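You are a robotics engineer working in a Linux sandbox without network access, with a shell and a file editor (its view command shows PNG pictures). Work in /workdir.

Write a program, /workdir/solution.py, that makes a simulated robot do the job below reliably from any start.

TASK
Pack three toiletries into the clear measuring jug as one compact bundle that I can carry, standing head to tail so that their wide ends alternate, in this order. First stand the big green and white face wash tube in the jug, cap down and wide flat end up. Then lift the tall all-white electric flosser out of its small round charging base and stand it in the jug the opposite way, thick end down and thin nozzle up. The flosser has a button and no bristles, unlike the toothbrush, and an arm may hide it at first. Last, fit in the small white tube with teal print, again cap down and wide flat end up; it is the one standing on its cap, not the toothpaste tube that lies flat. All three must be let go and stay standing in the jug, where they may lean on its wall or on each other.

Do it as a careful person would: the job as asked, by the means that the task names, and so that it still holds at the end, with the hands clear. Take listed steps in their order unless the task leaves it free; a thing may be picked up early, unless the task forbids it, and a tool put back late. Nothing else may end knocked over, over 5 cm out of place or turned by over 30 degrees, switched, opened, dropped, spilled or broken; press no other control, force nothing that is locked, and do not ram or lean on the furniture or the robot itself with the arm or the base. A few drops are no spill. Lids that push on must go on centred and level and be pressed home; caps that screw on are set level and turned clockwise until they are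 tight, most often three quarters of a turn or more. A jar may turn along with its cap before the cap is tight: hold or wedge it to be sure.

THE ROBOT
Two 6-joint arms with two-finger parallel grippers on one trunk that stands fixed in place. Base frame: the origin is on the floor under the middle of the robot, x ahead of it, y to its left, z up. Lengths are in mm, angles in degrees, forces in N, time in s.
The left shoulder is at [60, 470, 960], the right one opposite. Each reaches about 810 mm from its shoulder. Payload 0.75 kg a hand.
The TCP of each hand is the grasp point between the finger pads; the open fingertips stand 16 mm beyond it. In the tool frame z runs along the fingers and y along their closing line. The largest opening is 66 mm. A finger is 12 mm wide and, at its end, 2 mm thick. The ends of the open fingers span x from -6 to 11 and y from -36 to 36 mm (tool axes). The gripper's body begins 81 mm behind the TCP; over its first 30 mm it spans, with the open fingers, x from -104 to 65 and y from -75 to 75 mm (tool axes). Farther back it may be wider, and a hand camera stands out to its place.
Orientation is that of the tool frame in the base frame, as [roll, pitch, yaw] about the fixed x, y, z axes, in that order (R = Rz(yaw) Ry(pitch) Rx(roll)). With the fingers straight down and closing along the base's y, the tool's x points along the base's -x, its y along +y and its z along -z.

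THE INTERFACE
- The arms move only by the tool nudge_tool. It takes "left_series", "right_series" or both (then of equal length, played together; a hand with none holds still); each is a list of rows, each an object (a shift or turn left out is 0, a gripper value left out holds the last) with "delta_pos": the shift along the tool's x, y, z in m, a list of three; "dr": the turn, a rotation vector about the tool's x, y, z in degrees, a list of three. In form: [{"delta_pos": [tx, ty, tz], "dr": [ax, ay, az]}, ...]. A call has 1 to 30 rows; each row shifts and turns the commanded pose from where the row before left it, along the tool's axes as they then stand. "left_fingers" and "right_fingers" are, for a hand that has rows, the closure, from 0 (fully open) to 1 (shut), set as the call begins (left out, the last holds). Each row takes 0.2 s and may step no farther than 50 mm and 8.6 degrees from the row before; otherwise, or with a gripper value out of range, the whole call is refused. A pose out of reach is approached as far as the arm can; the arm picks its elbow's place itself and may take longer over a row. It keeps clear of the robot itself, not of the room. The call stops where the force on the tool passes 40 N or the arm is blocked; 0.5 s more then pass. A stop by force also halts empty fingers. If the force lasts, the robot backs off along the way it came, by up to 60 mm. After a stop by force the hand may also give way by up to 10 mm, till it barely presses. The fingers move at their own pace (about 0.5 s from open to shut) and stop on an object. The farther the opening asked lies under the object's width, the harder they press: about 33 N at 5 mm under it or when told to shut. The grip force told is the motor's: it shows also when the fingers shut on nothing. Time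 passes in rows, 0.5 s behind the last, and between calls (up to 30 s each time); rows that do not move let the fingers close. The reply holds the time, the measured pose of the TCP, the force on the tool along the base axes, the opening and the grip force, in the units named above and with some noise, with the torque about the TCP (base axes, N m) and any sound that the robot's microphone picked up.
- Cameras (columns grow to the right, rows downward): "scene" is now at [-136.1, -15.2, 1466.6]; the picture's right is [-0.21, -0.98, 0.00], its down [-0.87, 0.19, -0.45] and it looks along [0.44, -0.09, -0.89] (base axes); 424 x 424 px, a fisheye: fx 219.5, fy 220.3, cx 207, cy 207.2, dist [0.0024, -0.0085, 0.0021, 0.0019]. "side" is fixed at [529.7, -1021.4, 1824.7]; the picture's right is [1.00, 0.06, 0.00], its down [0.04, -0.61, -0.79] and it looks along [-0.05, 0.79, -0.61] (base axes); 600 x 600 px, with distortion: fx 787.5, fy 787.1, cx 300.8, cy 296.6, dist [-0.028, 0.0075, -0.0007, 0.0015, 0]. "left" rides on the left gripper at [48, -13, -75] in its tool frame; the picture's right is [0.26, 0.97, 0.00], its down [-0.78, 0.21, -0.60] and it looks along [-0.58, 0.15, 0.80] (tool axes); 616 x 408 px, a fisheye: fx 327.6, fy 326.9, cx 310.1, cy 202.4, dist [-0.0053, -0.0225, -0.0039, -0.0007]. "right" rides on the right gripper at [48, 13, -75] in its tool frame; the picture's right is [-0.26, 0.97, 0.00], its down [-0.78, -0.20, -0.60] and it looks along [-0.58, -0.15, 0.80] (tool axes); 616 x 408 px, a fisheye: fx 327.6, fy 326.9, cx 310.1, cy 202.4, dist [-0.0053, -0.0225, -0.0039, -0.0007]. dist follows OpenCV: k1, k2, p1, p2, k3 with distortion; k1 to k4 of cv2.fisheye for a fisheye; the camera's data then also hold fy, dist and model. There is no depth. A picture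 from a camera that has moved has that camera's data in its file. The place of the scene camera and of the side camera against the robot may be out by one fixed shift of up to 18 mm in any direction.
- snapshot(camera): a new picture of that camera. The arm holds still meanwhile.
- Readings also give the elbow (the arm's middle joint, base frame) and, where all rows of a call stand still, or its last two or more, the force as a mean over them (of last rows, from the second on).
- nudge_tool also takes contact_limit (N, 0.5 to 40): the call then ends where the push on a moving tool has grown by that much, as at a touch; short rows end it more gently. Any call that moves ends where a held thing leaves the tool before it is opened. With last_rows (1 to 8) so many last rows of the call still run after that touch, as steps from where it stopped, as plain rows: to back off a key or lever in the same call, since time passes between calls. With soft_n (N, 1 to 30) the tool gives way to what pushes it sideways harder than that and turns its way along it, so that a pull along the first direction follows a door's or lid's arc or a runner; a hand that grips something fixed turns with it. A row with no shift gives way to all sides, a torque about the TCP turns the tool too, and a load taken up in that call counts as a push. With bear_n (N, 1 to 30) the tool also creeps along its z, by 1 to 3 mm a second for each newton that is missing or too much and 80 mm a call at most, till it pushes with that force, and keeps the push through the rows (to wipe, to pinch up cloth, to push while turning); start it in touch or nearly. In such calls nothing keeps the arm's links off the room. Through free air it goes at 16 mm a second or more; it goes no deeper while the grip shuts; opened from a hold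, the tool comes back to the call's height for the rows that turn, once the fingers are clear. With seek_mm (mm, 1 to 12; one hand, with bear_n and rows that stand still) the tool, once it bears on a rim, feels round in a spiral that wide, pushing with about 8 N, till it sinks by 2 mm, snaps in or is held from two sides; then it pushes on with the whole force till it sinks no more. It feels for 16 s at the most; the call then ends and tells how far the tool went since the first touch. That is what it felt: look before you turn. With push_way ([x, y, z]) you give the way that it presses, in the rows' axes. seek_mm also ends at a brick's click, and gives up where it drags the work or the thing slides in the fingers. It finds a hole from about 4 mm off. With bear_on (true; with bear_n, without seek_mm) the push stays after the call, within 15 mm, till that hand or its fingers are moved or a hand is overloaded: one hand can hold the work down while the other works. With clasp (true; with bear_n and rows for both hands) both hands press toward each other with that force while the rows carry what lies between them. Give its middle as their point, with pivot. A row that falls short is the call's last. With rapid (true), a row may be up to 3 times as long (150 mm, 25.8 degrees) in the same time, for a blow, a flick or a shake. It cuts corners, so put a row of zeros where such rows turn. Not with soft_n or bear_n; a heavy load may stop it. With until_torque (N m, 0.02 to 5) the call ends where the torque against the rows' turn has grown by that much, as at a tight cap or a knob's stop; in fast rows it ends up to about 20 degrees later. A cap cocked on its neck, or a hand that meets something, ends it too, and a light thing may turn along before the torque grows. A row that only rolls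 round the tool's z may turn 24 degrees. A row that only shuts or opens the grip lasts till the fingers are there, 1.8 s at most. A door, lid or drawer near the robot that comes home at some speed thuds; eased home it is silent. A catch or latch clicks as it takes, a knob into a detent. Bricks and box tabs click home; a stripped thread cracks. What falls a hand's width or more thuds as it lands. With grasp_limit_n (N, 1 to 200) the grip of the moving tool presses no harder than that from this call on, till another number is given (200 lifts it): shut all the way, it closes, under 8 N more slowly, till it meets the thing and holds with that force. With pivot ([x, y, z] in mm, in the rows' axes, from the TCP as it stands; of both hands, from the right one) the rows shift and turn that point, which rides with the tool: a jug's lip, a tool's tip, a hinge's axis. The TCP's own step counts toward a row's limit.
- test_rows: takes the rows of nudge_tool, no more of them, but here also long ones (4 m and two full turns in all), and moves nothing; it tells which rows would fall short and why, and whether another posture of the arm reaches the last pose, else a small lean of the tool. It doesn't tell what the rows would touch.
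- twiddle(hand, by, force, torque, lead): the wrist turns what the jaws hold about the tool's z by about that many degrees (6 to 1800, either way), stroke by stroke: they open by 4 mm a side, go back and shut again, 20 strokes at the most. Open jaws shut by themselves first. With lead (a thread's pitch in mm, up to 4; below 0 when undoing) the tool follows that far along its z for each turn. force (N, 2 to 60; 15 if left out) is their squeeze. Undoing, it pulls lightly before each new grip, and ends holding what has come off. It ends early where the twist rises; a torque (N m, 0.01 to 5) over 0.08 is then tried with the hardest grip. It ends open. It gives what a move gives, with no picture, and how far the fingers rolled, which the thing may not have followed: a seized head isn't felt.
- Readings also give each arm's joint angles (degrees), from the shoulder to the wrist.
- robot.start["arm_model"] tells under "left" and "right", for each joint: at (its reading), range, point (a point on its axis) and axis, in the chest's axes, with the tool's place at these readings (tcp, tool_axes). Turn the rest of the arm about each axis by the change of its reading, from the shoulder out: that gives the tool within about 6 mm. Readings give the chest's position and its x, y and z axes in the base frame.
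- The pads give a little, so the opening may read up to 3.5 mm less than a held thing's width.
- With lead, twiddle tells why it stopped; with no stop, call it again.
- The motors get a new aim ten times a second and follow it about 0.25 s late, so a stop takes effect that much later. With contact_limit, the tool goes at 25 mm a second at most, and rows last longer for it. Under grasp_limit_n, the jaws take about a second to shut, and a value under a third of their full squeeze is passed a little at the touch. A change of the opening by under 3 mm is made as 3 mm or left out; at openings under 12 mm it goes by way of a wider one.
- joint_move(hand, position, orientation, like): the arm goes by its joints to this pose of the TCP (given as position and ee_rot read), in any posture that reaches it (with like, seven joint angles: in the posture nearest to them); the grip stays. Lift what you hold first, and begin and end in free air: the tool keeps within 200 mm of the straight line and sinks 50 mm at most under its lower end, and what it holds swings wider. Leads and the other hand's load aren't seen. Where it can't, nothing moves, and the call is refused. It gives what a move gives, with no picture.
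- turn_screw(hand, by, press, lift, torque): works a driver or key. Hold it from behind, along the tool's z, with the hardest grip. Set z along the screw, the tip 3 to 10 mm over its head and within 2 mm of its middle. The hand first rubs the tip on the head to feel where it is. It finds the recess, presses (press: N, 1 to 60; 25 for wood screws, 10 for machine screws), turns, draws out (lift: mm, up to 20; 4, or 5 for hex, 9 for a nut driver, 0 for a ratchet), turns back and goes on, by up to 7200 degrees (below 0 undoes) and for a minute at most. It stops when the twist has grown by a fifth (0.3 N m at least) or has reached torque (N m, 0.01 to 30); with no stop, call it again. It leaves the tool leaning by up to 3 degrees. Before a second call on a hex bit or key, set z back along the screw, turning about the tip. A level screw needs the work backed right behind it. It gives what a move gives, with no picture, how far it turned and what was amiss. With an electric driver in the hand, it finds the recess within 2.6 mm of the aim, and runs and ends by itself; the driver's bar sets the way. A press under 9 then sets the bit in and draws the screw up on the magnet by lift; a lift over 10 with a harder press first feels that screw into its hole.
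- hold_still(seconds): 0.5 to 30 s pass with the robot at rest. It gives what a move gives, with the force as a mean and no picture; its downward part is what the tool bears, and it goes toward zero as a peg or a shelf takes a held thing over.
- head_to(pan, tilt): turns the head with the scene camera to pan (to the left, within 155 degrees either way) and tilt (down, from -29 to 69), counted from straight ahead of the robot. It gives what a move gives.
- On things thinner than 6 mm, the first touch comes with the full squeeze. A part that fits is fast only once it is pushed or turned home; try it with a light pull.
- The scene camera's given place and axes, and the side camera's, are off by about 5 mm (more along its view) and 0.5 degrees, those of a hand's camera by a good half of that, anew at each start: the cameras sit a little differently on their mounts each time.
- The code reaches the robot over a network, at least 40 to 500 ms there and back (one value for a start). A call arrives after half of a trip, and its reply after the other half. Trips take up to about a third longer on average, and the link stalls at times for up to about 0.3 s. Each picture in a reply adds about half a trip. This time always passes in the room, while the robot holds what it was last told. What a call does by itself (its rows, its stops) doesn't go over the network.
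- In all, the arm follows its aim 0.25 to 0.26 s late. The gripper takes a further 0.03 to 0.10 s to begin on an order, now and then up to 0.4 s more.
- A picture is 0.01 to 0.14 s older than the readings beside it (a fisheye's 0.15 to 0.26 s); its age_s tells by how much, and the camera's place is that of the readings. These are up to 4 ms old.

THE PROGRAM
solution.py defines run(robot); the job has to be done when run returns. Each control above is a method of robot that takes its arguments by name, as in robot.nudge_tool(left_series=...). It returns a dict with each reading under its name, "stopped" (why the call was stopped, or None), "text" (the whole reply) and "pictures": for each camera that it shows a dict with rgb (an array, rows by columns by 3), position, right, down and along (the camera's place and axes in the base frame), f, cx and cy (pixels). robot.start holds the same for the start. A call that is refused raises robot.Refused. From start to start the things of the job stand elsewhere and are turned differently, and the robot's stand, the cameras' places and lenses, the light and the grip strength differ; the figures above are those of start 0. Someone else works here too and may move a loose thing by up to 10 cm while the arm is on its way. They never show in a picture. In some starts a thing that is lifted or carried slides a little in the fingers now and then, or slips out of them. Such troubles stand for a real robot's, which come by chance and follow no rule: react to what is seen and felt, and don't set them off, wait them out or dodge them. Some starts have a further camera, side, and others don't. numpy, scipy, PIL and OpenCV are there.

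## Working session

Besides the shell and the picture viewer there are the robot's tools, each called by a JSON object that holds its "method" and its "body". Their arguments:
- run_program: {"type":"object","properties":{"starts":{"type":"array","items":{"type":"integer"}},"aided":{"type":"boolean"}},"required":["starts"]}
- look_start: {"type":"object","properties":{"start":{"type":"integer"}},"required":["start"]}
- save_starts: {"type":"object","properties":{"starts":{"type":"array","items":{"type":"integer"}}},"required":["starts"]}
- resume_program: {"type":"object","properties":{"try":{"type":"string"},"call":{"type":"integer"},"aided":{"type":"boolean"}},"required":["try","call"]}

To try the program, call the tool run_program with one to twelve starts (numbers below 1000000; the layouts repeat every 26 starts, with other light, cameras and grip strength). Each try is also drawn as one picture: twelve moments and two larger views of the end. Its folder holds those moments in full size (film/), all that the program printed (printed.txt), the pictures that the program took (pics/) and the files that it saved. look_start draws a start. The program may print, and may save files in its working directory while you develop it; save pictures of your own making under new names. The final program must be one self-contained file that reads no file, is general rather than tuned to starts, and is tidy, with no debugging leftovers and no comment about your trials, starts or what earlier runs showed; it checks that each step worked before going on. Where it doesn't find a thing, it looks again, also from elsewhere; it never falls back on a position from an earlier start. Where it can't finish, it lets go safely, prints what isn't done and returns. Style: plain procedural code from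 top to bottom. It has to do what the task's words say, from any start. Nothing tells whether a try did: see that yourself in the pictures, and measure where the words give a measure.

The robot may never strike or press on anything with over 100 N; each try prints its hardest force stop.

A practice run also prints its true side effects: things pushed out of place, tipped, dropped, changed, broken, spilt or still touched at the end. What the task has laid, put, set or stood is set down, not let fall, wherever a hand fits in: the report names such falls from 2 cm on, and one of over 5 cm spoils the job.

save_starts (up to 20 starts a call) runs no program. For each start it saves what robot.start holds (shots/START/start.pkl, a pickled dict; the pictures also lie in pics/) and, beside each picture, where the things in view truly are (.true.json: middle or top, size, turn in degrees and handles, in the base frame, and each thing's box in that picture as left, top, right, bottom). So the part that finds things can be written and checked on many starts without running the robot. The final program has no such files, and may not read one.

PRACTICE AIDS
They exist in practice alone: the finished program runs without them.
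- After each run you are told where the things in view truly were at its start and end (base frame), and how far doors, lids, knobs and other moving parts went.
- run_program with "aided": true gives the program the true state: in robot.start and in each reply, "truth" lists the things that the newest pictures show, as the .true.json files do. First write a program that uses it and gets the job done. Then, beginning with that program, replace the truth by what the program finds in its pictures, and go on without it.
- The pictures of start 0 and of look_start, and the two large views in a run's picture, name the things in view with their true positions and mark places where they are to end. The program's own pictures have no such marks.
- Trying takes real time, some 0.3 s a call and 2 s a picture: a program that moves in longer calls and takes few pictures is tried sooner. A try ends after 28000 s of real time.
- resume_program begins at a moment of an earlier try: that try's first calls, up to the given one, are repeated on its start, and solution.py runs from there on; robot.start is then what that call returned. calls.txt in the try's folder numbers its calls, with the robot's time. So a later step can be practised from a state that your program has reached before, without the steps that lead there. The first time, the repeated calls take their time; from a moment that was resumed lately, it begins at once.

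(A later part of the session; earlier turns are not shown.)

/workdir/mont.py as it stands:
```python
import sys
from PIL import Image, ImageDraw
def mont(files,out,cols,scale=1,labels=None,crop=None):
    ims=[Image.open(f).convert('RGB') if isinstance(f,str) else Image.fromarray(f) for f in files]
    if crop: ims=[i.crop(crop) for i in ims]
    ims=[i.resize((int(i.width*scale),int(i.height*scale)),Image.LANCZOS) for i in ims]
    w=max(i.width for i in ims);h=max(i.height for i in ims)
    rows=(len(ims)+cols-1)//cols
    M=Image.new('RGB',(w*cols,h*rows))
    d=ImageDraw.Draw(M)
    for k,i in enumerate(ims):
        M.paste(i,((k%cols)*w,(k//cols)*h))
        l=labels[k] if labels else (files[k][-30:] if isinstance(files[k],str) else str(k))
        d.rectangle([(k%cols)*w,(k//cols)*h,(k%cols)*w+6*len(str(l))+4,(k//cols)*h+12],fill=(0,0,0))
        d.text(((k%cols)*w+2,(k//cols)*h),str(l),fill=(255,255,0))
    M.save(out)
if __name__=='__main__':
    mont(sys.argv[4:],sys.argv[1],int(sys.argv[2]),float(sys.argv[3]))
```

View /workdir/v/a.png

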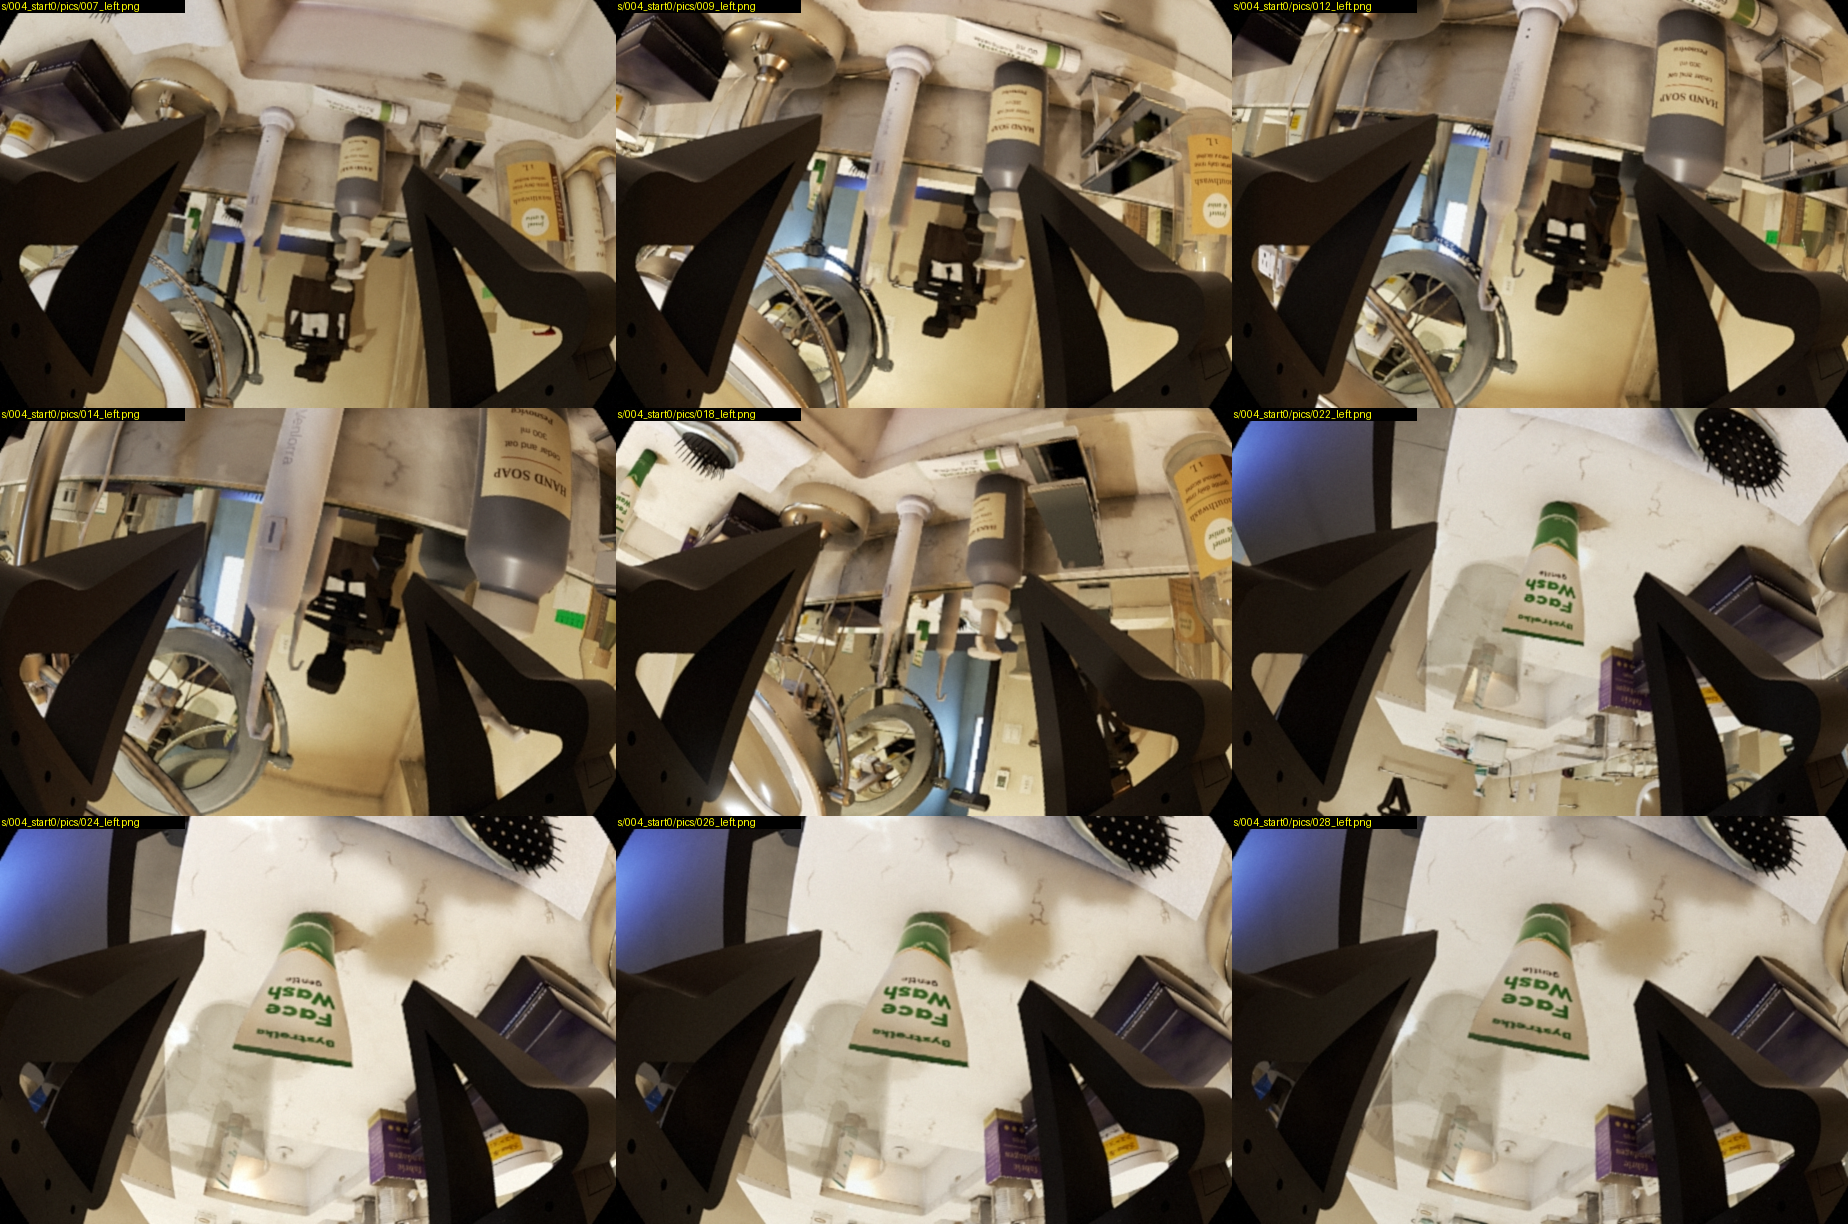

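View /workdir/v/b.png

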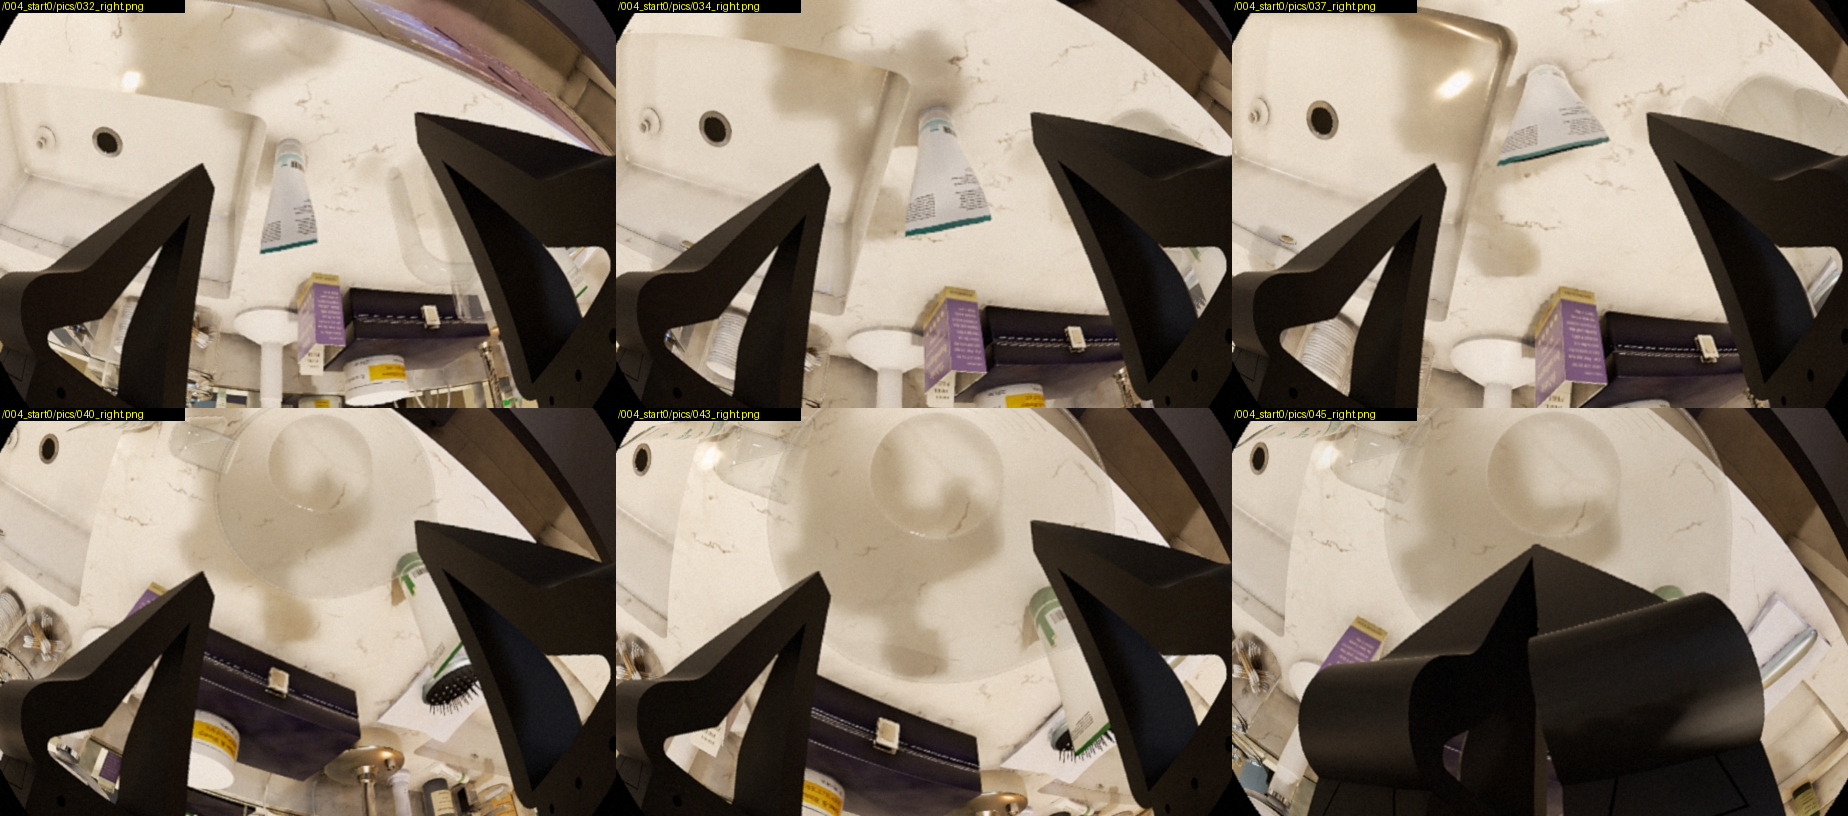

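```bash
cd /workdir; python3 - <<'E'
import pickle
L=pickle.load(open('runs/004_start0/log.pkl','rb'))
for h,r,s in L:
    if r: print(h,r[h+'_position'],r[h+'_ee_rot'],r[h+'_joint angles'],r[h+'_opening'],r['clock'],r['stopped'])
print(L[8][1]['text'][:400]); print(list(L[8][2]), L[8][2]['truth'] if 'truth' in L[8][2] else '')
E
```

```text
left [476.4, 402.4, 1146.6] [-178.7, 34.2, 171.0] [8.5, -8.8, 0.0, 89.9, 1.7, 64.7, -1.2] 66.0 10.7 None
left [557.4, 380.8, 1104.2] [-178.8, 45.2, 168.9] [9.1, 0.9, 0.0, 91.8, 3.9, 42.3, -4.3] 66.0 12.7 None
left [637.5, 351.4, 1077.3] [-178.4, 53.9, 169.4] [11.3, 14.1, 0.0, 83.8, 2.2, 28.2, -1.6] 66.0 14.5 None
left [696.1, 334.4, 1066.3] [-178.2, 64.0, 169.3] [11.8, 24.0, 0.0, 76.8, 2.7, 15.3, -2.2] 66.0 16.4 None
left [557.8, 523.8, 1145.0] [-178.7, 35.4, 141.0] [-17.6, 16.2, 0.0, 59.0, 29.8, 85.3, -54.3] 66.0 20.8 None
left [376.2, 134.5, 1102.2] [-179.5, 20.0, 100.2] [41.2, 9.9, 0.0, 71.6, 12.8, 83.2, -38.5] 66.0 26.2 None
left [403.8, 64.1, 1079.3] [-179.9, 5.6, 99.9] [48.6, 45.5, 0.0, 14.3, 3.3, 115.4, -30.0] 66.0 28.2 None
left [403.8, 64.1, 1079.3] [-179.9, 5.6, 99.9] [48.6, 45.5, 0.0, 14.3, 3.3, 115.4, -30.0] 66.0 29.2 None
left [401.2, 58.2, 1079.8] [-179.6, 6.6, 102.2] [49.0, 45.4, 0.0, 14.6, 3.9, 114.4, -27.1] 66.0 30.2 None
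right [300.9, -330.6, 1080.3] [179.6, 9.8, -150.3] [29.8, -21.6, 0.0, 108.5, 0.4, 83.3, 0.0] 66.0 37.4 None
right [367.2, -336.6, 1049.3] [179.6, 5.0, -148.1] [22.7, -7.8, 0.0, 101.0, 1.2, 81.9, -9.3] 66.0 39.2 None
right [409.0, -315.3, 1039.4] [179.2, 0.1, -148.2] [23.5, 4.3, 0.0, 88.6, 0.8, 87.1, -8.4] 66.0 40.8 None
right [381.0, -138.7, 1141.4] [179.6, 0.0, -135.0] [45.7, 30.3, 0.0, 29.3, 0.5, 120.5, 0.9] 66.0 45.1 None
right [383.6, -134.5, 1068.8] [179.6, -1.5, -135.0] [45.9, 24.1, 0.0, 54.5, 0.4, 102.8, 0.9] 66.0 46.7 None
right [383.9, -134.6, 1069.0] [179.9, -1.3, -135.1] [46.0, 24.0, 0.0, 54.6, 0.1, 102.7, 1.0] 0.0 48.6 None
clock: 29.2
left_position: [403.8, 64.1, 1079.3]
left_ee_rot: [-179.9, 5.6, 99.9]
left_force: [-6.1, 7.3, -1.6]
left_wrist_torque: [-0.39, -0.24, -0.07]
left_opening: 66.0
left_grip_force: 0.0
left_joint angles: [48.6, 45.5, 0.0, 14.3, 3.3, 115.4, -30.0]
left_elbow: [228.8, 278.1, 1128.0]
left hand out of reach, approached as far as the arm can: row 1 (row 1: the arm is stretched; short by 28.0 mm
['stopped', 'text', 'taken', 'truth', 'pictures'] [{'name': 'face wash tube', 'centre': [416.0, 7.0, 970.0], 'size': [62.0, 40.0, 140.0], 'yaw': -170.0, 'tilt': 0, 'foot_top_z': [900.0, 1040.0]}, {'name': 'jug', 'top': [378.0, -138.0, 904.0], 'size': [72.0, 72.0], 'yaw': -84.0}, {'name': 'power flosser', 'centre': [778.0, 316.0, 1036.0], 'size': [30.0, 30.0, 237.0], 'yaw': -78.0, 'tilt': 0, 'foot_top_z': [917.0, 1155.0]}, {'name': 'muscle gel tube', 'centre': [410.0, -314.0, 956.0], 'size': [40.0, 26.0, 112.0], 'yaw': 122.0, 'tilt': 0, 'foot_top_z': [900.0, 1012.0]}, {'name': 'hairbrush', 'centre': [444.0, 172.0, 930.0], 'size': [235.0, 66.0, 44.0], 'yaw': -7.0, 'tilt': 3, 'foot_top_z': [907.0, 954.0]}, {'name': 'white face cloth', 'centre': [479.0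, 190.0, 907.0], 'corners': [[639.0, 136.0, 908.0], [620.0, 280.0, 915.0], [320.0, 239.0, 916.0], [336.0, 98.0, 905.0]], 'top_z': 927.0, 'own_corners': [[336.0, 98.0, 905.0], [340.0, 102.0, 910.0], [639.0, 136.0, 908.0], [636.0, 139.0, 903.0]], 'lies_open': 0.5}, {'name': 'measuring jug', 'centre': [380.0, -153.0, 972.0], 'size': [173.0, 120.0, 145.0], 'yaw': -84.0, 'tilt': 0, 'foot_top_z': [900.0, 1045.0], 'handles': [[389.0, -232.0, 980.0]]}, {'name': 'box clasp', 'centre': [602.0, -52.0, 944.0], 'handles': [[601.0, -53.0, 933.0]], 'moves': 'turns', 'axis': [-0.02, 1.0, 0.0], 'pivot': [604.0, -52.0, 960.0], 'now': -0.0, 'shut_open': [0.0, 80.0]}, {'name': 'jewelry box lid', 'centre': [684.0, -51.0, 973.0], 'handles': [[610.0, -112.0, 968.0]], 'moves': 'turns', 'axis': [-0.02, 1.0, 0.0], 'pivot': [760.0, -49.0, 950.0], 'now': -0.0, 'shut_open': [0.0, 92.0]}, {'name': 'mirror light knob', 'centre': [681.0, 192.0, 955.0], 'handles': [[681.0, 192.0, 956.0]], 'moves': 'turns', 'axis': [0.0, 0.0, -1.0], 'pivot': [681.0, 192.0, 946.0], 'now': 0.0, 'shut_open': [0.0, 90.0]}, {'name': 'top vanity drawer', 'centre': [497.0, -31.0, 771.0], 'handles': [[319.0, -31.0, 841.0]], 'moves': 'slides', 'axis': [-1.0, 0.0, 0.0], 'now': 0.0, 'shut_open': [0.0, 380.0]}, {'name': 'jewelry box', 'centre': [681.0, -51.0, 925.0], 'size': [248.0, 156.0, 50.0], 'yaw': -89.0, 'tilt': 0, 'foot_top_z': [900.0, 950.0]}, {'name': 'tub lid', 'centre': [707.0, -104.0, 1038.0], 'size': [98.0, 98.0, 14.0], 'yaw': -72.0, 'tilt': 0, 'foot_top_z': [1031.0, 1045.0]}, {'name': 'body butter tub', 'centre': [707.0, -104.0, 1012.0], 'size': [96.0, 96.0, 59.0], 'yaw': -72.0, 'tilt': 0, 'foot_top_z': [982.0, 1041.0]}, {'name': 'lighted make-up mirror', 'centre': [727.0, 179.0, 1096.0], 'size': [322.0, 140.0, 392.0],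 'yaw': -96.0, 'tilt': 0, 'foot_top_z': [900.0, 1292.0]}, {'name': 'bandage box', 'centre': [628.0, -220.0, 951.0], 'size': [37.0, 78.0, 102.0], 'yaw': -90.0, 'tilt': 0, 'foot_top_z': [900.0, 1002.0]}]
```

```bash
cd /workdir; cat > geo.py <<'E'
import numpy as np, json, pickle
from scipy.spatial.transform import Rotation as Rot
np.set_printoptions(precision=1,suppress=True,linewidth=200)
def camR(c): return np.stack([c['right'],c['down'],c['along']],1).astype(float)
def proj_c(c,X):
    X=np.asarray(X,float); d=c['dist']
    if c['model']=='fisheye':
        r=np.hypot(X[...,0],X[...,1]); t=np.arctan2(r,X[...,2]); t2=t*t
        s=t*(1+t2*(d[0]+t2*(d[1]+t2*(d[2]+t2*d[3]))))/np.maximum(r,1e-9)
        return np.stack([c['cx']+c['f']*s*X[...,0],c['cy']+c['fy']*s*X[...,1]],-1)
    x=X[...,0]/X[...,2];y=X[...,1]/X[...,2];r2=x*x+y*y
    k=1+r2*(d[0]+r2*(d[1]+r2*d[4]))
    return np.stack([c['cx']+c['f']*(x*k+2*d[2]*x*y+d[3]*(r2+2*x*x)),c['cy']+c['fy']*(y*k+d[2]*(r2+2*y*y)+2*d[3]*x*y)],-1)
def proj(c,P,p=None,R=None):
    return proj_c(c,(np.asarray(P,float)-(c['position'] if p is None else p))@(camR(c) if R is None else R))
def start(s): return pickle.load(open(f'/workdir/shots/{s}/start.pkl','rb'))
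E
cat > calib0.py <<'E'
from geo import *
from scipy.optimize import least_squares
import itertools
out={c:[] for c in ('scene','side','left','right')}
for s in range(40):
    d=start(s)
    for cn in out:
        c=d['pictures'][cn]; H,W=c['rgb'].shape[:2]
        T=[t for t in json.load(open(f'shots/{s}/pics/000_{cn}.true.json'))['things'] if 'box' in t and 'size' in t and 'centre' in t and t.get('tilt',0)==0 and t['name'] not in('lighted make-up mirror',)]
        if len(T)<3: continue
        C=[np.array(t['centre'])+Rot.from_euler('z',t['yaw'],degrees=True).apply(np.array(list(itertools.product([-.5,.5],repeat=3)))*t['size']) for t in T]
        def res(x):
            R=Rot.from_rotvec(x[3:],degrees=True).as_matrix()@camR(c); p=c['position']+x[:3]; o=[]
            for t,P in zip(T,C):
                u=proj(c,P,p,R); b=np.r_[u.min(0),u.max(0)]; B=np.array(t['box'])
                ok=np.array([B[0]>0,B[1]>0,B[2]<W-1,B[3]<H-1])
                o.append((b-B)*ok)
            return np.r_[np.concatenate(o),x[:3]/40,x[3:]/10]
        r=least_squares(res,np.zeros(6),loss='soft_l1')
        rms=np.sqrt(np.mean(r.fun[:-6]**2))
        out[cn].append(np.r_[s,len(T),rms,r.x])
for cn in out:
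    A=np.array(out[cn]); print(cn,len(A)); 
    if cn in('left','right'): print(A[:16])
    print('rms',np.median(A[:,2]),'median',np.median(A[:,3:],0),'std',A[:,3:].std(0))
E
python3 calib0.py
```

```text
scene 40
rms 3.749529323664409 median [-8.5  1.9 47.8  0.3  2.3  0.3] std [26.8 36.8 25.4  2.1  1.9  1.8]
side 40
rms 9.016936917062692 median [  2.4 -14.1  68.5   1.    0.8   0.1] std [33.9 36.1 40.8  2.8  2.5  0.9]
left 36
[[  0.    5.   16.7  79.9 -22.3 107.2   6.1  16.8  -4.2]
 [  1.    4.   16.5  79.4  87.8  63.6  -3.1  14.5 -11.6]
 [  2.    4.   27.7 191.9  13.6  41.8   1.1  14.9 -11.7]
 [  3.    4.    8.6  86.6  12.9 116.4   1.7  16.    0.2]
 [  4.    5.   16.7  64.   -3.8 124.9   3.   14.4  -0.7]
 [  5.    5.   18.   68.6 -39.6 135.    5.7  18.2   1.3]
 [  7.    3.   16.6 240.8  19.9  24.2   1.2  18.6 -14.8]
 [  8.    6.   16.6  43.7  23.   62.   -2.2   7.2   3.6]
 [  9.    4.   27.1  92.7 -58.8 110.7  14.3  16.9   4. ]
 [ 10.    4.   11.4  35.5   7.5  46.8  -2.6   4.1  -1. ]
 [ 11.    4.   22.6   6.5 -20.1   5.9   5.3   1.1   3.6]
 [ 12.    6.   19.2 127.   -8.7 194.9   1.3  25.4  -1.6]
 [ 13.    4.   10.1  87.3 -14.5  75.3   5.5  16.1  -1.4]
 [ 14.    3.    6.6  25.9 -49.9  95.7   5.6  16.9  -1. ]
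 [ 15.    6.   16.3  20.3 -30.5  27.6   5.7   3.5   2.2]
 [ 16.    5.   18.5  40.4  54.5  67.9  -1.7   7.1  -3.4]]
rms 16.73820035864051 median [66.3 -9.5 65.7  2.4 13.9 -0.7] std [59.5 40.4 53.9  4.4  7.5  4.5]
right 36
[[  0.    4.   16.7   5.9 -52.5  69.    4.    7.3   4.3]
 [  1.    3.    9.8  24.6   8.6  77.4   0.4  10.7   2.2]
 [  2.    7.   19.3  -3.2 -34.4  19.6   2.    1.2   5.1]
 [  4.    3.   14.5 142.6 -78.8 155.4   5.3  23.    2.7]
 [  5.    5.   21.2  26.6 -35.3 111.4   6.9   7.1  -0.9]
 [  6.    7.   20.9   2.1   8.2  18.6  -4.7   0.4  -0.2]
 [  7.    7.   16.8  -4.4 -23.8  11.2   2.2  -0.3   4.4]
 [  8.    6.   18.2  22.5 -33.   55.7   4.2   4.9   4.7]
 [ 10.    7.   19.5 -19.5  -8.4   3.9   0.3  -0.6   3.7]
 [ 11.    4.   12.6  72.9  44.3  89.5  -5.3   9.7  -5.9]
 [ 12.    6.    8.1  -4.6 -12.   13.3   0.8  -1.2   1.7]
 [ 13.    3.   20.3  -0.2  -3.9 -24.    0.3  -0.1   0.6]
 [ 14.    5.   17.5  29.5 -29.4  87.4   7.1   6.2  -1.6]
 [ 15.    5.   20.   13.6 -87.4  77.   12.1   5.2   4.8]
 [ 16.    5.   14.4  24.1   5.5  34.2  -4.8   4.8  -1.1]
 [ 17.    4.   20.  -50.4 -66.3  63.8   6.6   4.    5.2]]
rms 18.02661397945662 median [  5.7 -33.1  53.5   3.6   4.    2. ] std [39.6 37.  50.8  5.8  5.6  3.5]
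```

```bash
cd /workdir; cat > zoom0.py <<'E'
from geo import *
from mont import mont
import cv2
ims=[];lab=[]
for name,ss,n in (('measuring jug',[0,3,5,16,17,22,25,26],8),('face wash tube',[0,2,5,17,22,25,26,31],8),('muscle gel tube',[0,3,5,17,22,25,26,31],8)):
  for s in ss:
    c=start(s)['pictures']['side']
    t=[t for t in json.load(open(f'shots/{s}/pics/000_side.true.json'))['things'] if t['name']==name]
    if not t or 'box' not in t[0]: ims.append(np.zeros((10,10,3),np.uint8));lab.append('');continue
    b=t[0]['box']; m=(b[0]+b[2])/2,(b[1]+b[3])/2; h=max(b[2]-b[0],b[3]-b[1])*0.6
    k=300/(2*h); w=230
    M=np.array([[k,0,w/2-k*m[0]],[0,k,150-k*m[1]]])
    ims.append(cv2.warpAffine(c['rgb'],M,(w,300),flags=cv2.INTER_CUBIC)); lab.append(f"{s} yaw {t[0]['yaw']}")
mont(ims,'v/a.png',8,1,lab)
E
python3 zoom0.py; python3 - <<'E'
from PIL import Image
a=Image.open('/workdir/runs/004_start0/pics/012_left.png').rotate(180).crop((230,60,430,408)).resize((600,1044),Image.LANCZOS)
b=Image.open('/workdir/runs/004_start0/pics/018_left.png').rotate(180).crop((260,100,400,340)).resize((600,1030),Image.LANCZOS)
M=Image.new('RGB',(1200,1044));M.paste(a,(0,0));M.paste(b,(600,0));M.save('/workdir/v/b.png')
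E
```

```text
(no output)
```

View /workdir/v/a.png

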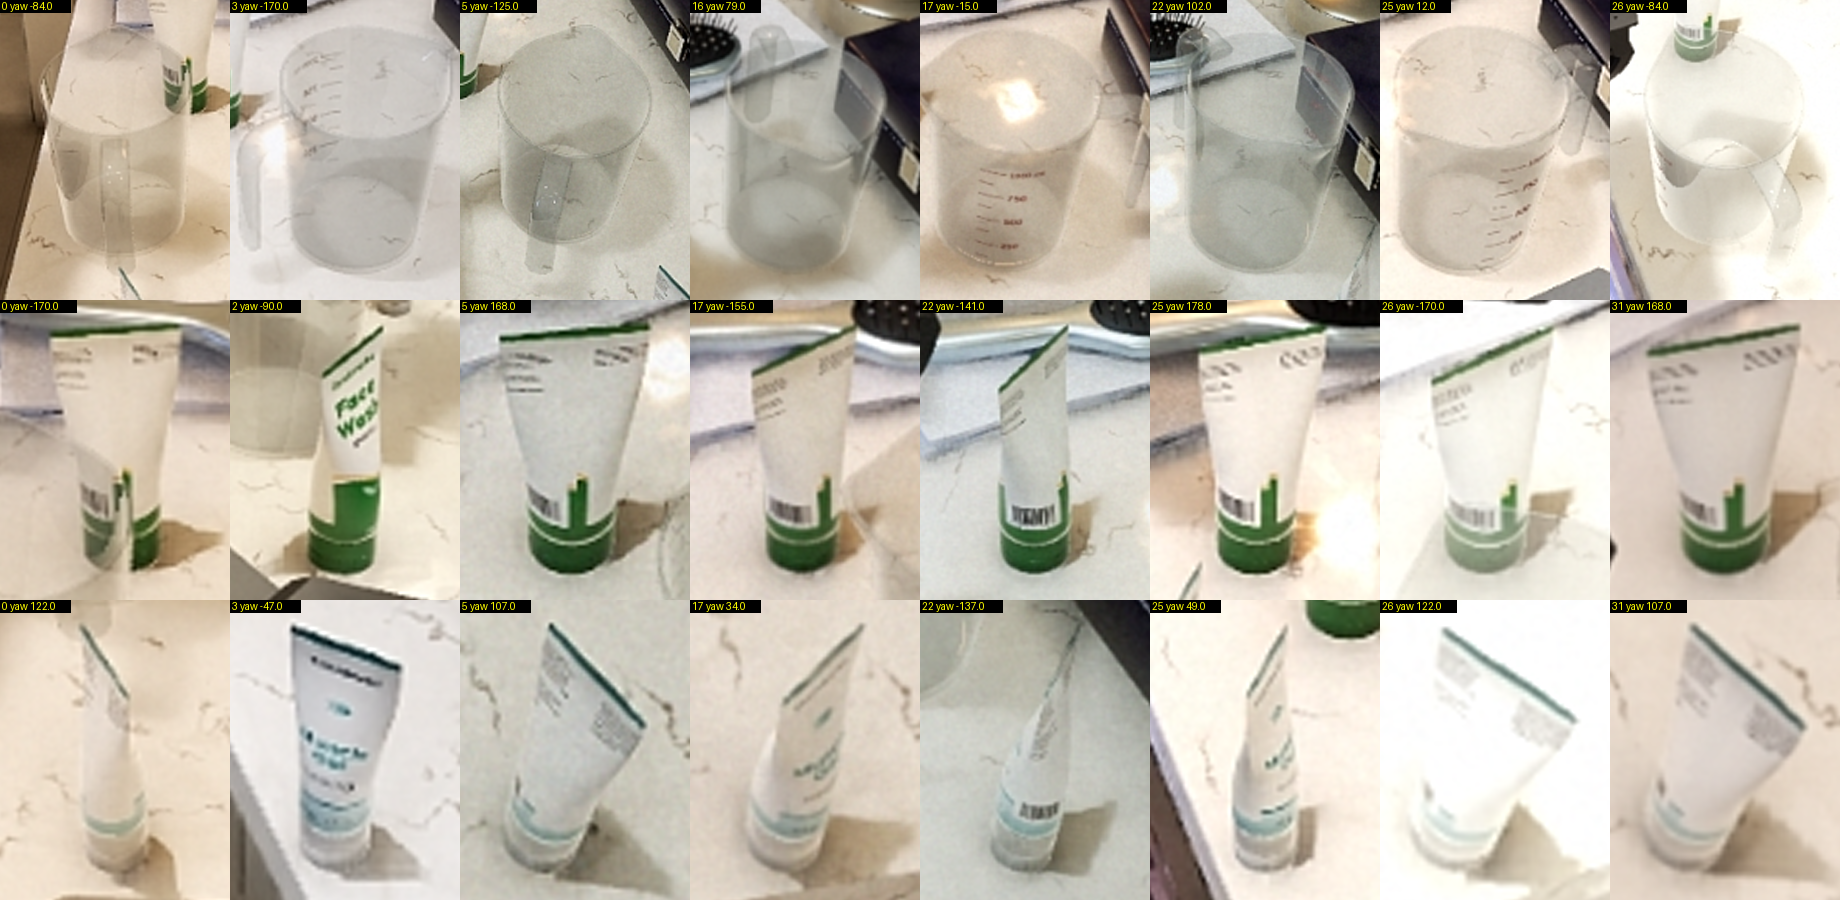

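View /workdir/v/b.png

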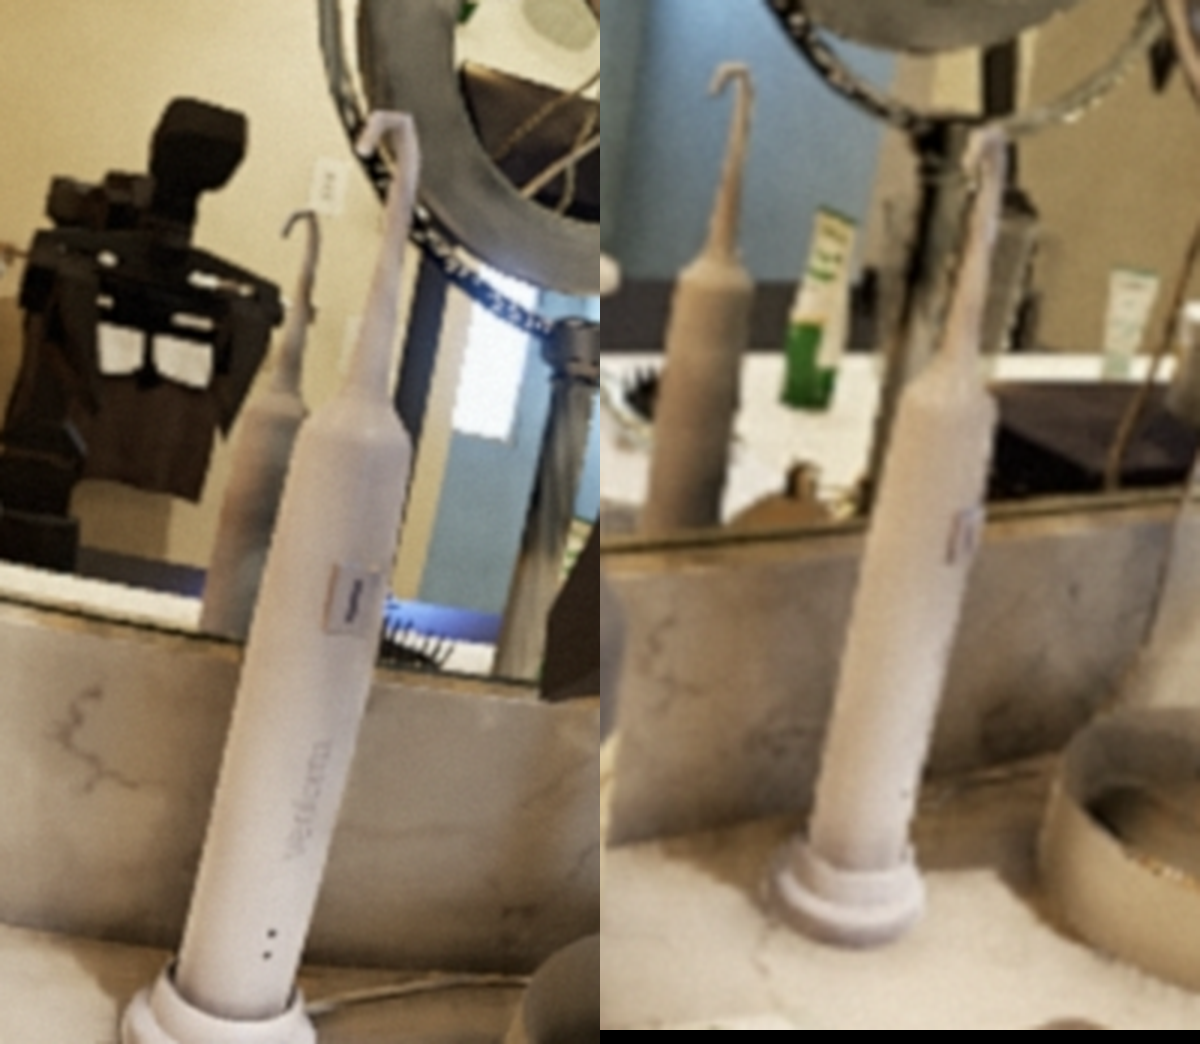

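```bash
cd /workdir; cat > calib0.py <<'E'
from geo import *
from scipy.optimize import least_squares
import itertools
a=np.linspace(0,2*np.pi,48,endpoint=False)
def circ(r,z,x=0): return np.stack([x+r*np.cos(a),r*np.sin(a),z+0*a],1)
def shape(t):
    n=t['name']; s=np.array(t['size']); h=s[2]/2
    if n=='measuring jug': P=np.r_[circ(60,h,-14.5),circ(51,-h,-14.5),[[-86.5,0,h],[86.5,10,h-30],[86.5,-10,h-30],[80,10,-h+30],[80,-10,-h+30],[75,10,h-8],[75,-10,h-8]]]
    elif n=='face wash tube': P=np.r_[circ(18.5,-h),circ(20,-h+25),[[31,0,h],[-31,0,h]]]
    elif n=='muscle gel tube': P=np.r_[circ(12.5,-h),circ(13,-h+20),[[20,0,h],[-20,0,h]]]
    elif n=='power flosser': P=np.r_[circ(14,-h),circ(14,-h+155),circ(2,h)]
    elif n in('tub lid','body butter tub'): P=np.r_[circ(s[0]/2-1,-h),circ(s[0]/2-1,h)]
    elif n in('jewelry box','bandage box'): P=np.array(list(itertools.product([-.5,.5],repeat=3)))*s
    else: return None
    return np.array(t['centre'])+Rot.from_euler('z',t['yaw'],degrees=True).apply(P)
if __name__=='__main__':
  out={c:[] for c in ('scene','side','left','right')}
  for s in range(40):
    d=start(s)
    for cn in out:
        c=d['pictures'][cn]; H,W=c['rgb'].shape[:2]
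        T=[t for t in json.load(open(f'shots/{s}/pics/000_{cn}.true.json'))['things'] if 'box' in t and 'size' in t and 'centre' in t and shape(t) is not None]
        if len(T)<3: continue
        C=[shape(t) for t in T]
        def res(x):
            R=Rot.from_rotvec(x[3:],degrees=True).as_matrix()@camR(c); p=c['position']+x[:3]; o=[]
            for t,P in zip(T,C):
                u=proj(c,P,p,R); b=np.r_[u.min(0),u.max(0)]; B=np.array(t['box'])
                ok=np.array([B[0]>0,B[1]>0,B[2]<W-1,B[3]<H-1]); ok=ok*ok.all()
                o.append((b-B)*ok)
            return np.r_[np.concatenate(o),x[:3]/20,x[3:]/5]
        r=least_squares(res,np.zeros(6),loss='soft_l1')
        rms=np.sqrt(np.mean(r.fun[:-6]**2))
        out[cn].append(np.r_[s,len(T),rms,r.x])
  for cn in out:
    A=np.array(out[cn]); print(cn,len(A)); 
    if cn in('left','right'): print(A[:14])
    print('rms',np.median(A[:,2]),'median',np.median(A[:,3:],0),'std',A[:,3:].std(0))
E
python3 calib0.py
```

```text
scene 40
rms 2.439909838766787 median [-1.   1.3 -6.1  0.1 -0.2  0. ] std [12.9 10.3 11.8  0.7  0.9  0.6]
side 40
rms 5.494093382867046 median [ 0.9 -3.8 -0.8  0.4  0.  -0. ] std [10.5  5.9  7.9  0.4  0.6  0.2]
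left 36
[[  0.    5.    5.2 -35.7  -9.   -6.9   0.7  -2.    0.6]
 [  1.    4.   11.   -1.8 -16.8  44.6  18.6  -8.4 -16.3]
 [  2.    4.   25.3  -2.8   5.7   2.5   7.1  -5.9  -6. ]
 [  3.    4.    0.1  18.6   6.   77.8  -4.3   9.9  18.4]
 [  4.    5.   11.1 -17.1 -13.4   6.6   3.5  -2.2  -0.7]
 [  5.    5.   12.8  15.9 -15.6  47.3   0.9   7.    2.3]
 [  7.    3.    0.    0.    0.    0.    0.    0.    0. ]
 [  8.    6.   11.3  54.2  64.   29.1 -10.9  10.9   4.5]
 [  9.    4.   16.3 111.5 -86.  102.8  24.2  15.5 -14.2]
 [ 10.    4.    0.    0.    0.    0.    0.    0.    0. ]
 [ 11.    4.   16.  -33.6  -5.2 -10.7   2.8  -6.4   4.5]
 [ 12.    6.   14.4 121.  -15.9 172.8   2.3  22.   -3.9]
 [ 13.    4.    0.1  15.2   1.8 120.8   2.4   6.5  -1.1]
 [ 14.    3.    4.3   8.5  36.9   0.1  -7.4   5.4  -7. ]]
rms 11.255587246883955 median [ 0.2 -0.4  8.4  0.8  0.7 -0.5] std [56.9 51.2 51.4  9.1  8.8  6.4]
right 34
[[  0.    4.   17.4   2.9  -7.6   3.5  -1.8   1.7   1.7]
 [  1.    3.    1.5   4.5  -2.6   5.3   1.    3.3   2.1]
 [  2.    7.   16.8 -19.8   3.   -5.6  -0.7  -2.9   1.1]
 [  4.    3.    9.2 118.2  -3.4 110.7  -2.1  18.3  -2.1]
 [  5.    5.   22.7  10.4   2.3  39.1   0.5   0.7  -1.9]
 [  6.    7.   20.  -11.3   0.3 -15.   -2.2  -4.4  -1.3]
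 [  7.    7.   10.5  15.5 -10.9   9.4   1.3   1.1   2.8]
 [  8.    6.   16.3   0.7  -4.1  -1.7   1.8  -1.5   2.2]
 [ 10.    7.   15.2  -9.   -7.2  -4.    1.1  -0.8   3.3]
 [ 11.    3.    0.    0.    0.    0.    0.    0.    0. ]
 [ 12.    6.    4.1  -6.7   4.8  -3.4  -0.5  -2.9  -0.5]
 [ 14.    5.   17.1  13.1  -5.3  24.    3.1  -0.2  -2.1]
 [ 15.    5.   18.7  22.6  -5.1  30.2   3.4   1.9  -0.6]
 [ 16.    5.    8.8  -3.2  -4.   -5.8  -1.7  -2.   -2.4]]
rms 16.741570354812374 median [ 0.6 -4.6  3.2  0.4  0.1  0. ] std [22.4  7.7 24.3  2.3  4.2  2.1]
```

```bash
cd /workdir; python3 - <<'E'
from calib0 import *
import collections
D=collections.defaultdict(list)
for s in range(40):
    c=start(s)['pictures']['side']; H,W=c['rgb'].shape[:2]
    for t in json.load(open(f'shots/{s}/pics/000_side.true.json'))['things']:
        if 'box' in t and 'size' in t and 'centre' in t and shape(t) is not None:
            u=proj(c,shape(t)); b=np.r_[u.min(0),u.max(0)]; B=np.array(t['box'])
            if B[0]>0 and B[1]>0 and B[2]<W-1 and B[3]<H-1: D[t['name']].append(b-B)
for k,v in D.items():
    v=np.array(v); w=v[:,2:]-v[:,:2]; print(k,len(v),np.median(w,0),w.std(0)); 
print(np.array(D['measuring jug'])[:10]);print(np.array(D['face wash tube'])[:10])
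E
```

```text
face wash tube 40 [-0.3 -0.5] [2.  1.6]
power flosser 40 [-0.6  3. ] [ 3.5 21.2]
muscle gel tube 40 [-0.1 -0.3] [1.  1.7]
measuring jug 40 [-0.5  0.7] [6.7 2.6]
bandage box 28 [ 0.1 -0.1] [1.5 1.2]
tub lid 18 [ 3.2 -0.8] [7.5 2.8]
body butter tub 10 [11.  23.1] [15.6  7.3]
jewelry box 3 [ 5.5 31.2] [31.3 15.1]
[[  4.1   4.1   4.1   4.9]
 [ -5.2   6.7  -5.1   7.6]
 [  3.4   7.6   2.1   9.2]
 [ -6.4   4.6  -5.9   3.3]
 [  8.9   6.8   8.1   7.5]
 [ -8.    7.4  -6.7   7.6]
 [ -2.2   4.1  -2.8   2.6]
 [  4.4   0.2   2.7   0.4]
 [  1.1   1.    1.    0.8]
 [-29.3  -2.6   0.9   0.3]]
[[ 3.1  2.7  3.6  2.6]
 [-4.1  8.1 -6.3  6.6]
 [ 4.3  8.9  3.2  8.6]
 [-4.9  3.8 -4.9  2.9]
 [ 8.3  6.6  7.2  5.7]
 [-6.9  6.7 -6.5  6.1]
 [-2.8  3.1 -3.2  1.9]
 [ 4.1 -0.9  2.9 -2.1]
 [ 0.8  0.5  0.2  0.1]
 [-1.8 -5.4  2.3 -2.6]]
```

```bash
cd /workdir; python3 - <<'E'
import pickle
L=pickle.load(open('runs/004_start0/log.pkl','rb'))
T={}
for h,r,s in L:
    for t in s['truth']: T[t['name']]=t
for n in T:
    if any(k in n for k in ('mirror','soap','floss','tap','paste','charg','plug','cord')): print(T[n])
print(list(T))
E
cat > zoom1.py <<'E'
from geo import *
from mont import mont
import cv2
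ims=[];lab=[]
for s in (1,9,11,13,3,16,22,27):
    c=start(s)['pictures']['side']
    t=[t for t in json.load(open(f'shots/{s}/pics/000_side.true.json'))['things'] if t['name']=='power flosser'][0]
    F=np.array(t['centre']); off=F-[778,316,1036]
    m=proj(c,F+[-20,-10,70]); h=np.linalg.norm(proj(c,F+[0,0,150])-proj(c,F-[0,0,150]))*0.95
    k=450/(2*h)
    M=np.array([[k,0,225-k*m[0]],[0,k,225-k*m[1]]])
    im=cv2.warpAffine(c['rgb'],M,(450,450),flags=cv2.INTER_CUBIC)
    ims.append(im); lab.append(str(s))
mont(ims,'v/a.png',4,1,lab)
E
python3 zoom1.py
```

```text
{'name': 'power flosser', 'centre': [778.0, 316.0, 1036.0], 'size': [30.0, 30.0, 237.0], 'yaw': -78.0, 'tilt': 0, 'foot_top_z': [917.0, 1155.0]}
{'name': 'soap pump', 'centre': [780.0, 442.0, 1095.0], 'handles': [[782.0, 442.0, 1112.0]], 'moves': 'slides', 'axis': [0.0, 0.0, -1.0], 'now': -0.0, 'shut_open': [0.0, 12.0]}
{'name': 'flosser button', 'centre': [764.0, 313.0, 1039.0], 'handles': [[762.0, 312.0, 1039.0]], 'moves': 'slides', 'axis': [0.98, 0.21, 0.0], 'now': -0.0, 'shut_open': [0.0, 2.0]}
{'name': 'corner tap lever', 'centre': [751.0, 538.0, 1010.0], 'handles': [[679.0, 538.0, 1018.0]], 'moves': 'turns', 'axis': [0.0, 1.0, 0.0], 'pivot': [775.0, 538.0, 1000.0], 'now': -0.0, 'shut_open': [0.0, 24.0]}
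{'name': 'toothpaste tube', 'centre': [721.0, 420.0, 912.0], 'size': [24.0, 36.0, 127.0], 'yaw': 88.0, 'tilt': 90, 'foot_top_z': [899.0, 924.0]}
{'name': 'toothpaste cap', 'centre': [723.0, 480.0, 912.0], 'size': [23.0, 23.0, 16.0], 'yaw': 88.0, 'tilt': 90, 'foot_top_z': [900.0, 923.0]}
{'name': 'mirror light knob', 'centre': [681.0, 192.0, 955.0], 'handles': [[681.0, 192.0, 956.0]], 'moves': 'turns', 'axis': [0.0, 0.0, -1.0], 'pivot': [681.0, 192.0, 946.0], 'now': 0.0, 'shut_open': [0.0, 90.0]}
{'name': 'hand soap bottle', 'centre': [782.0, 442.0, 982.0], 'size': [62.0, 62.0, 164.0], 'yaw': -70.0, 'tilt': 0, 'foot_top_z': [900.0, 1064.0]}
{'name': 'lighted mirror head', 'centre': [727.0, 179.0, 1282.0], 'handles': [[789.0, 173.0, 1391.0]], 'moves': 'turns', 'axis': [0.1, 1.0, 0.0], 'pivot': [727.0, 179.0, 1282.0], 'now': 29.6, 'shut_open': [-10.0, 32.0]}
{'name': 'lighted make-up mirror', 'centre': [727.0, 179.0, 1096.0], 'size': [322.0, 140.0, 392.0], 'yaw': -96.0, 'tilt': 0, 'foot_top_z': [900.0, 1292.0]}
{'name': 'flosser base', 'centre': [778.0, 316.0, 912.0], 'size': [54.0, 54.0, 24.0], 'yaw': -90.0, 'tilt': 0, 'foot_top_z': [900.0, 924.0]}
{'name': 'flosser base cord', 'centre': [820.0, 160.0, 999.0], 'corners': [[822.0, 91.0, 1183.0], [792.0, 294.0, 906.0], [792.0, 294.0, 906.0], [822.0, 91.0, 1183.0]], 'top_z': 1183.0}
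{'name': 'mirror cord', 'centre': [802.0, 67.0, 1041.0], 'corners': [[823.0, 50.0, 1226.0], [798.0, 150.0, 911.0], [794.0, 152.0, 912.0], [804.0, 34.0, 1012.0]], 'top_z': 1228.0}
['face wash tube', 'jug', 'power flosser', 'muscle gel tube', 'measuring jug', 'white face cloth', 'hairbrush', 'soap pump', 'flosser button', 'corner tap lever', 'toothpaste tube', 'toothpaste cap', 'mirror light knob', 'hand soap bottle', 'lighted mirror head', 'lighted make-up mirror', 'flosser base', 'flosser base cord', 'mirror cord', 'mouthwash cap', 'mouthwash bottle', 'rinse cap', 'lotion pump', 'box clasp', 'jewelry box lid', 'top vanity drawer', 'jewelry box', 'tub lid', 'body butter tub', 'bandage box', 'wrapped bandage']
```

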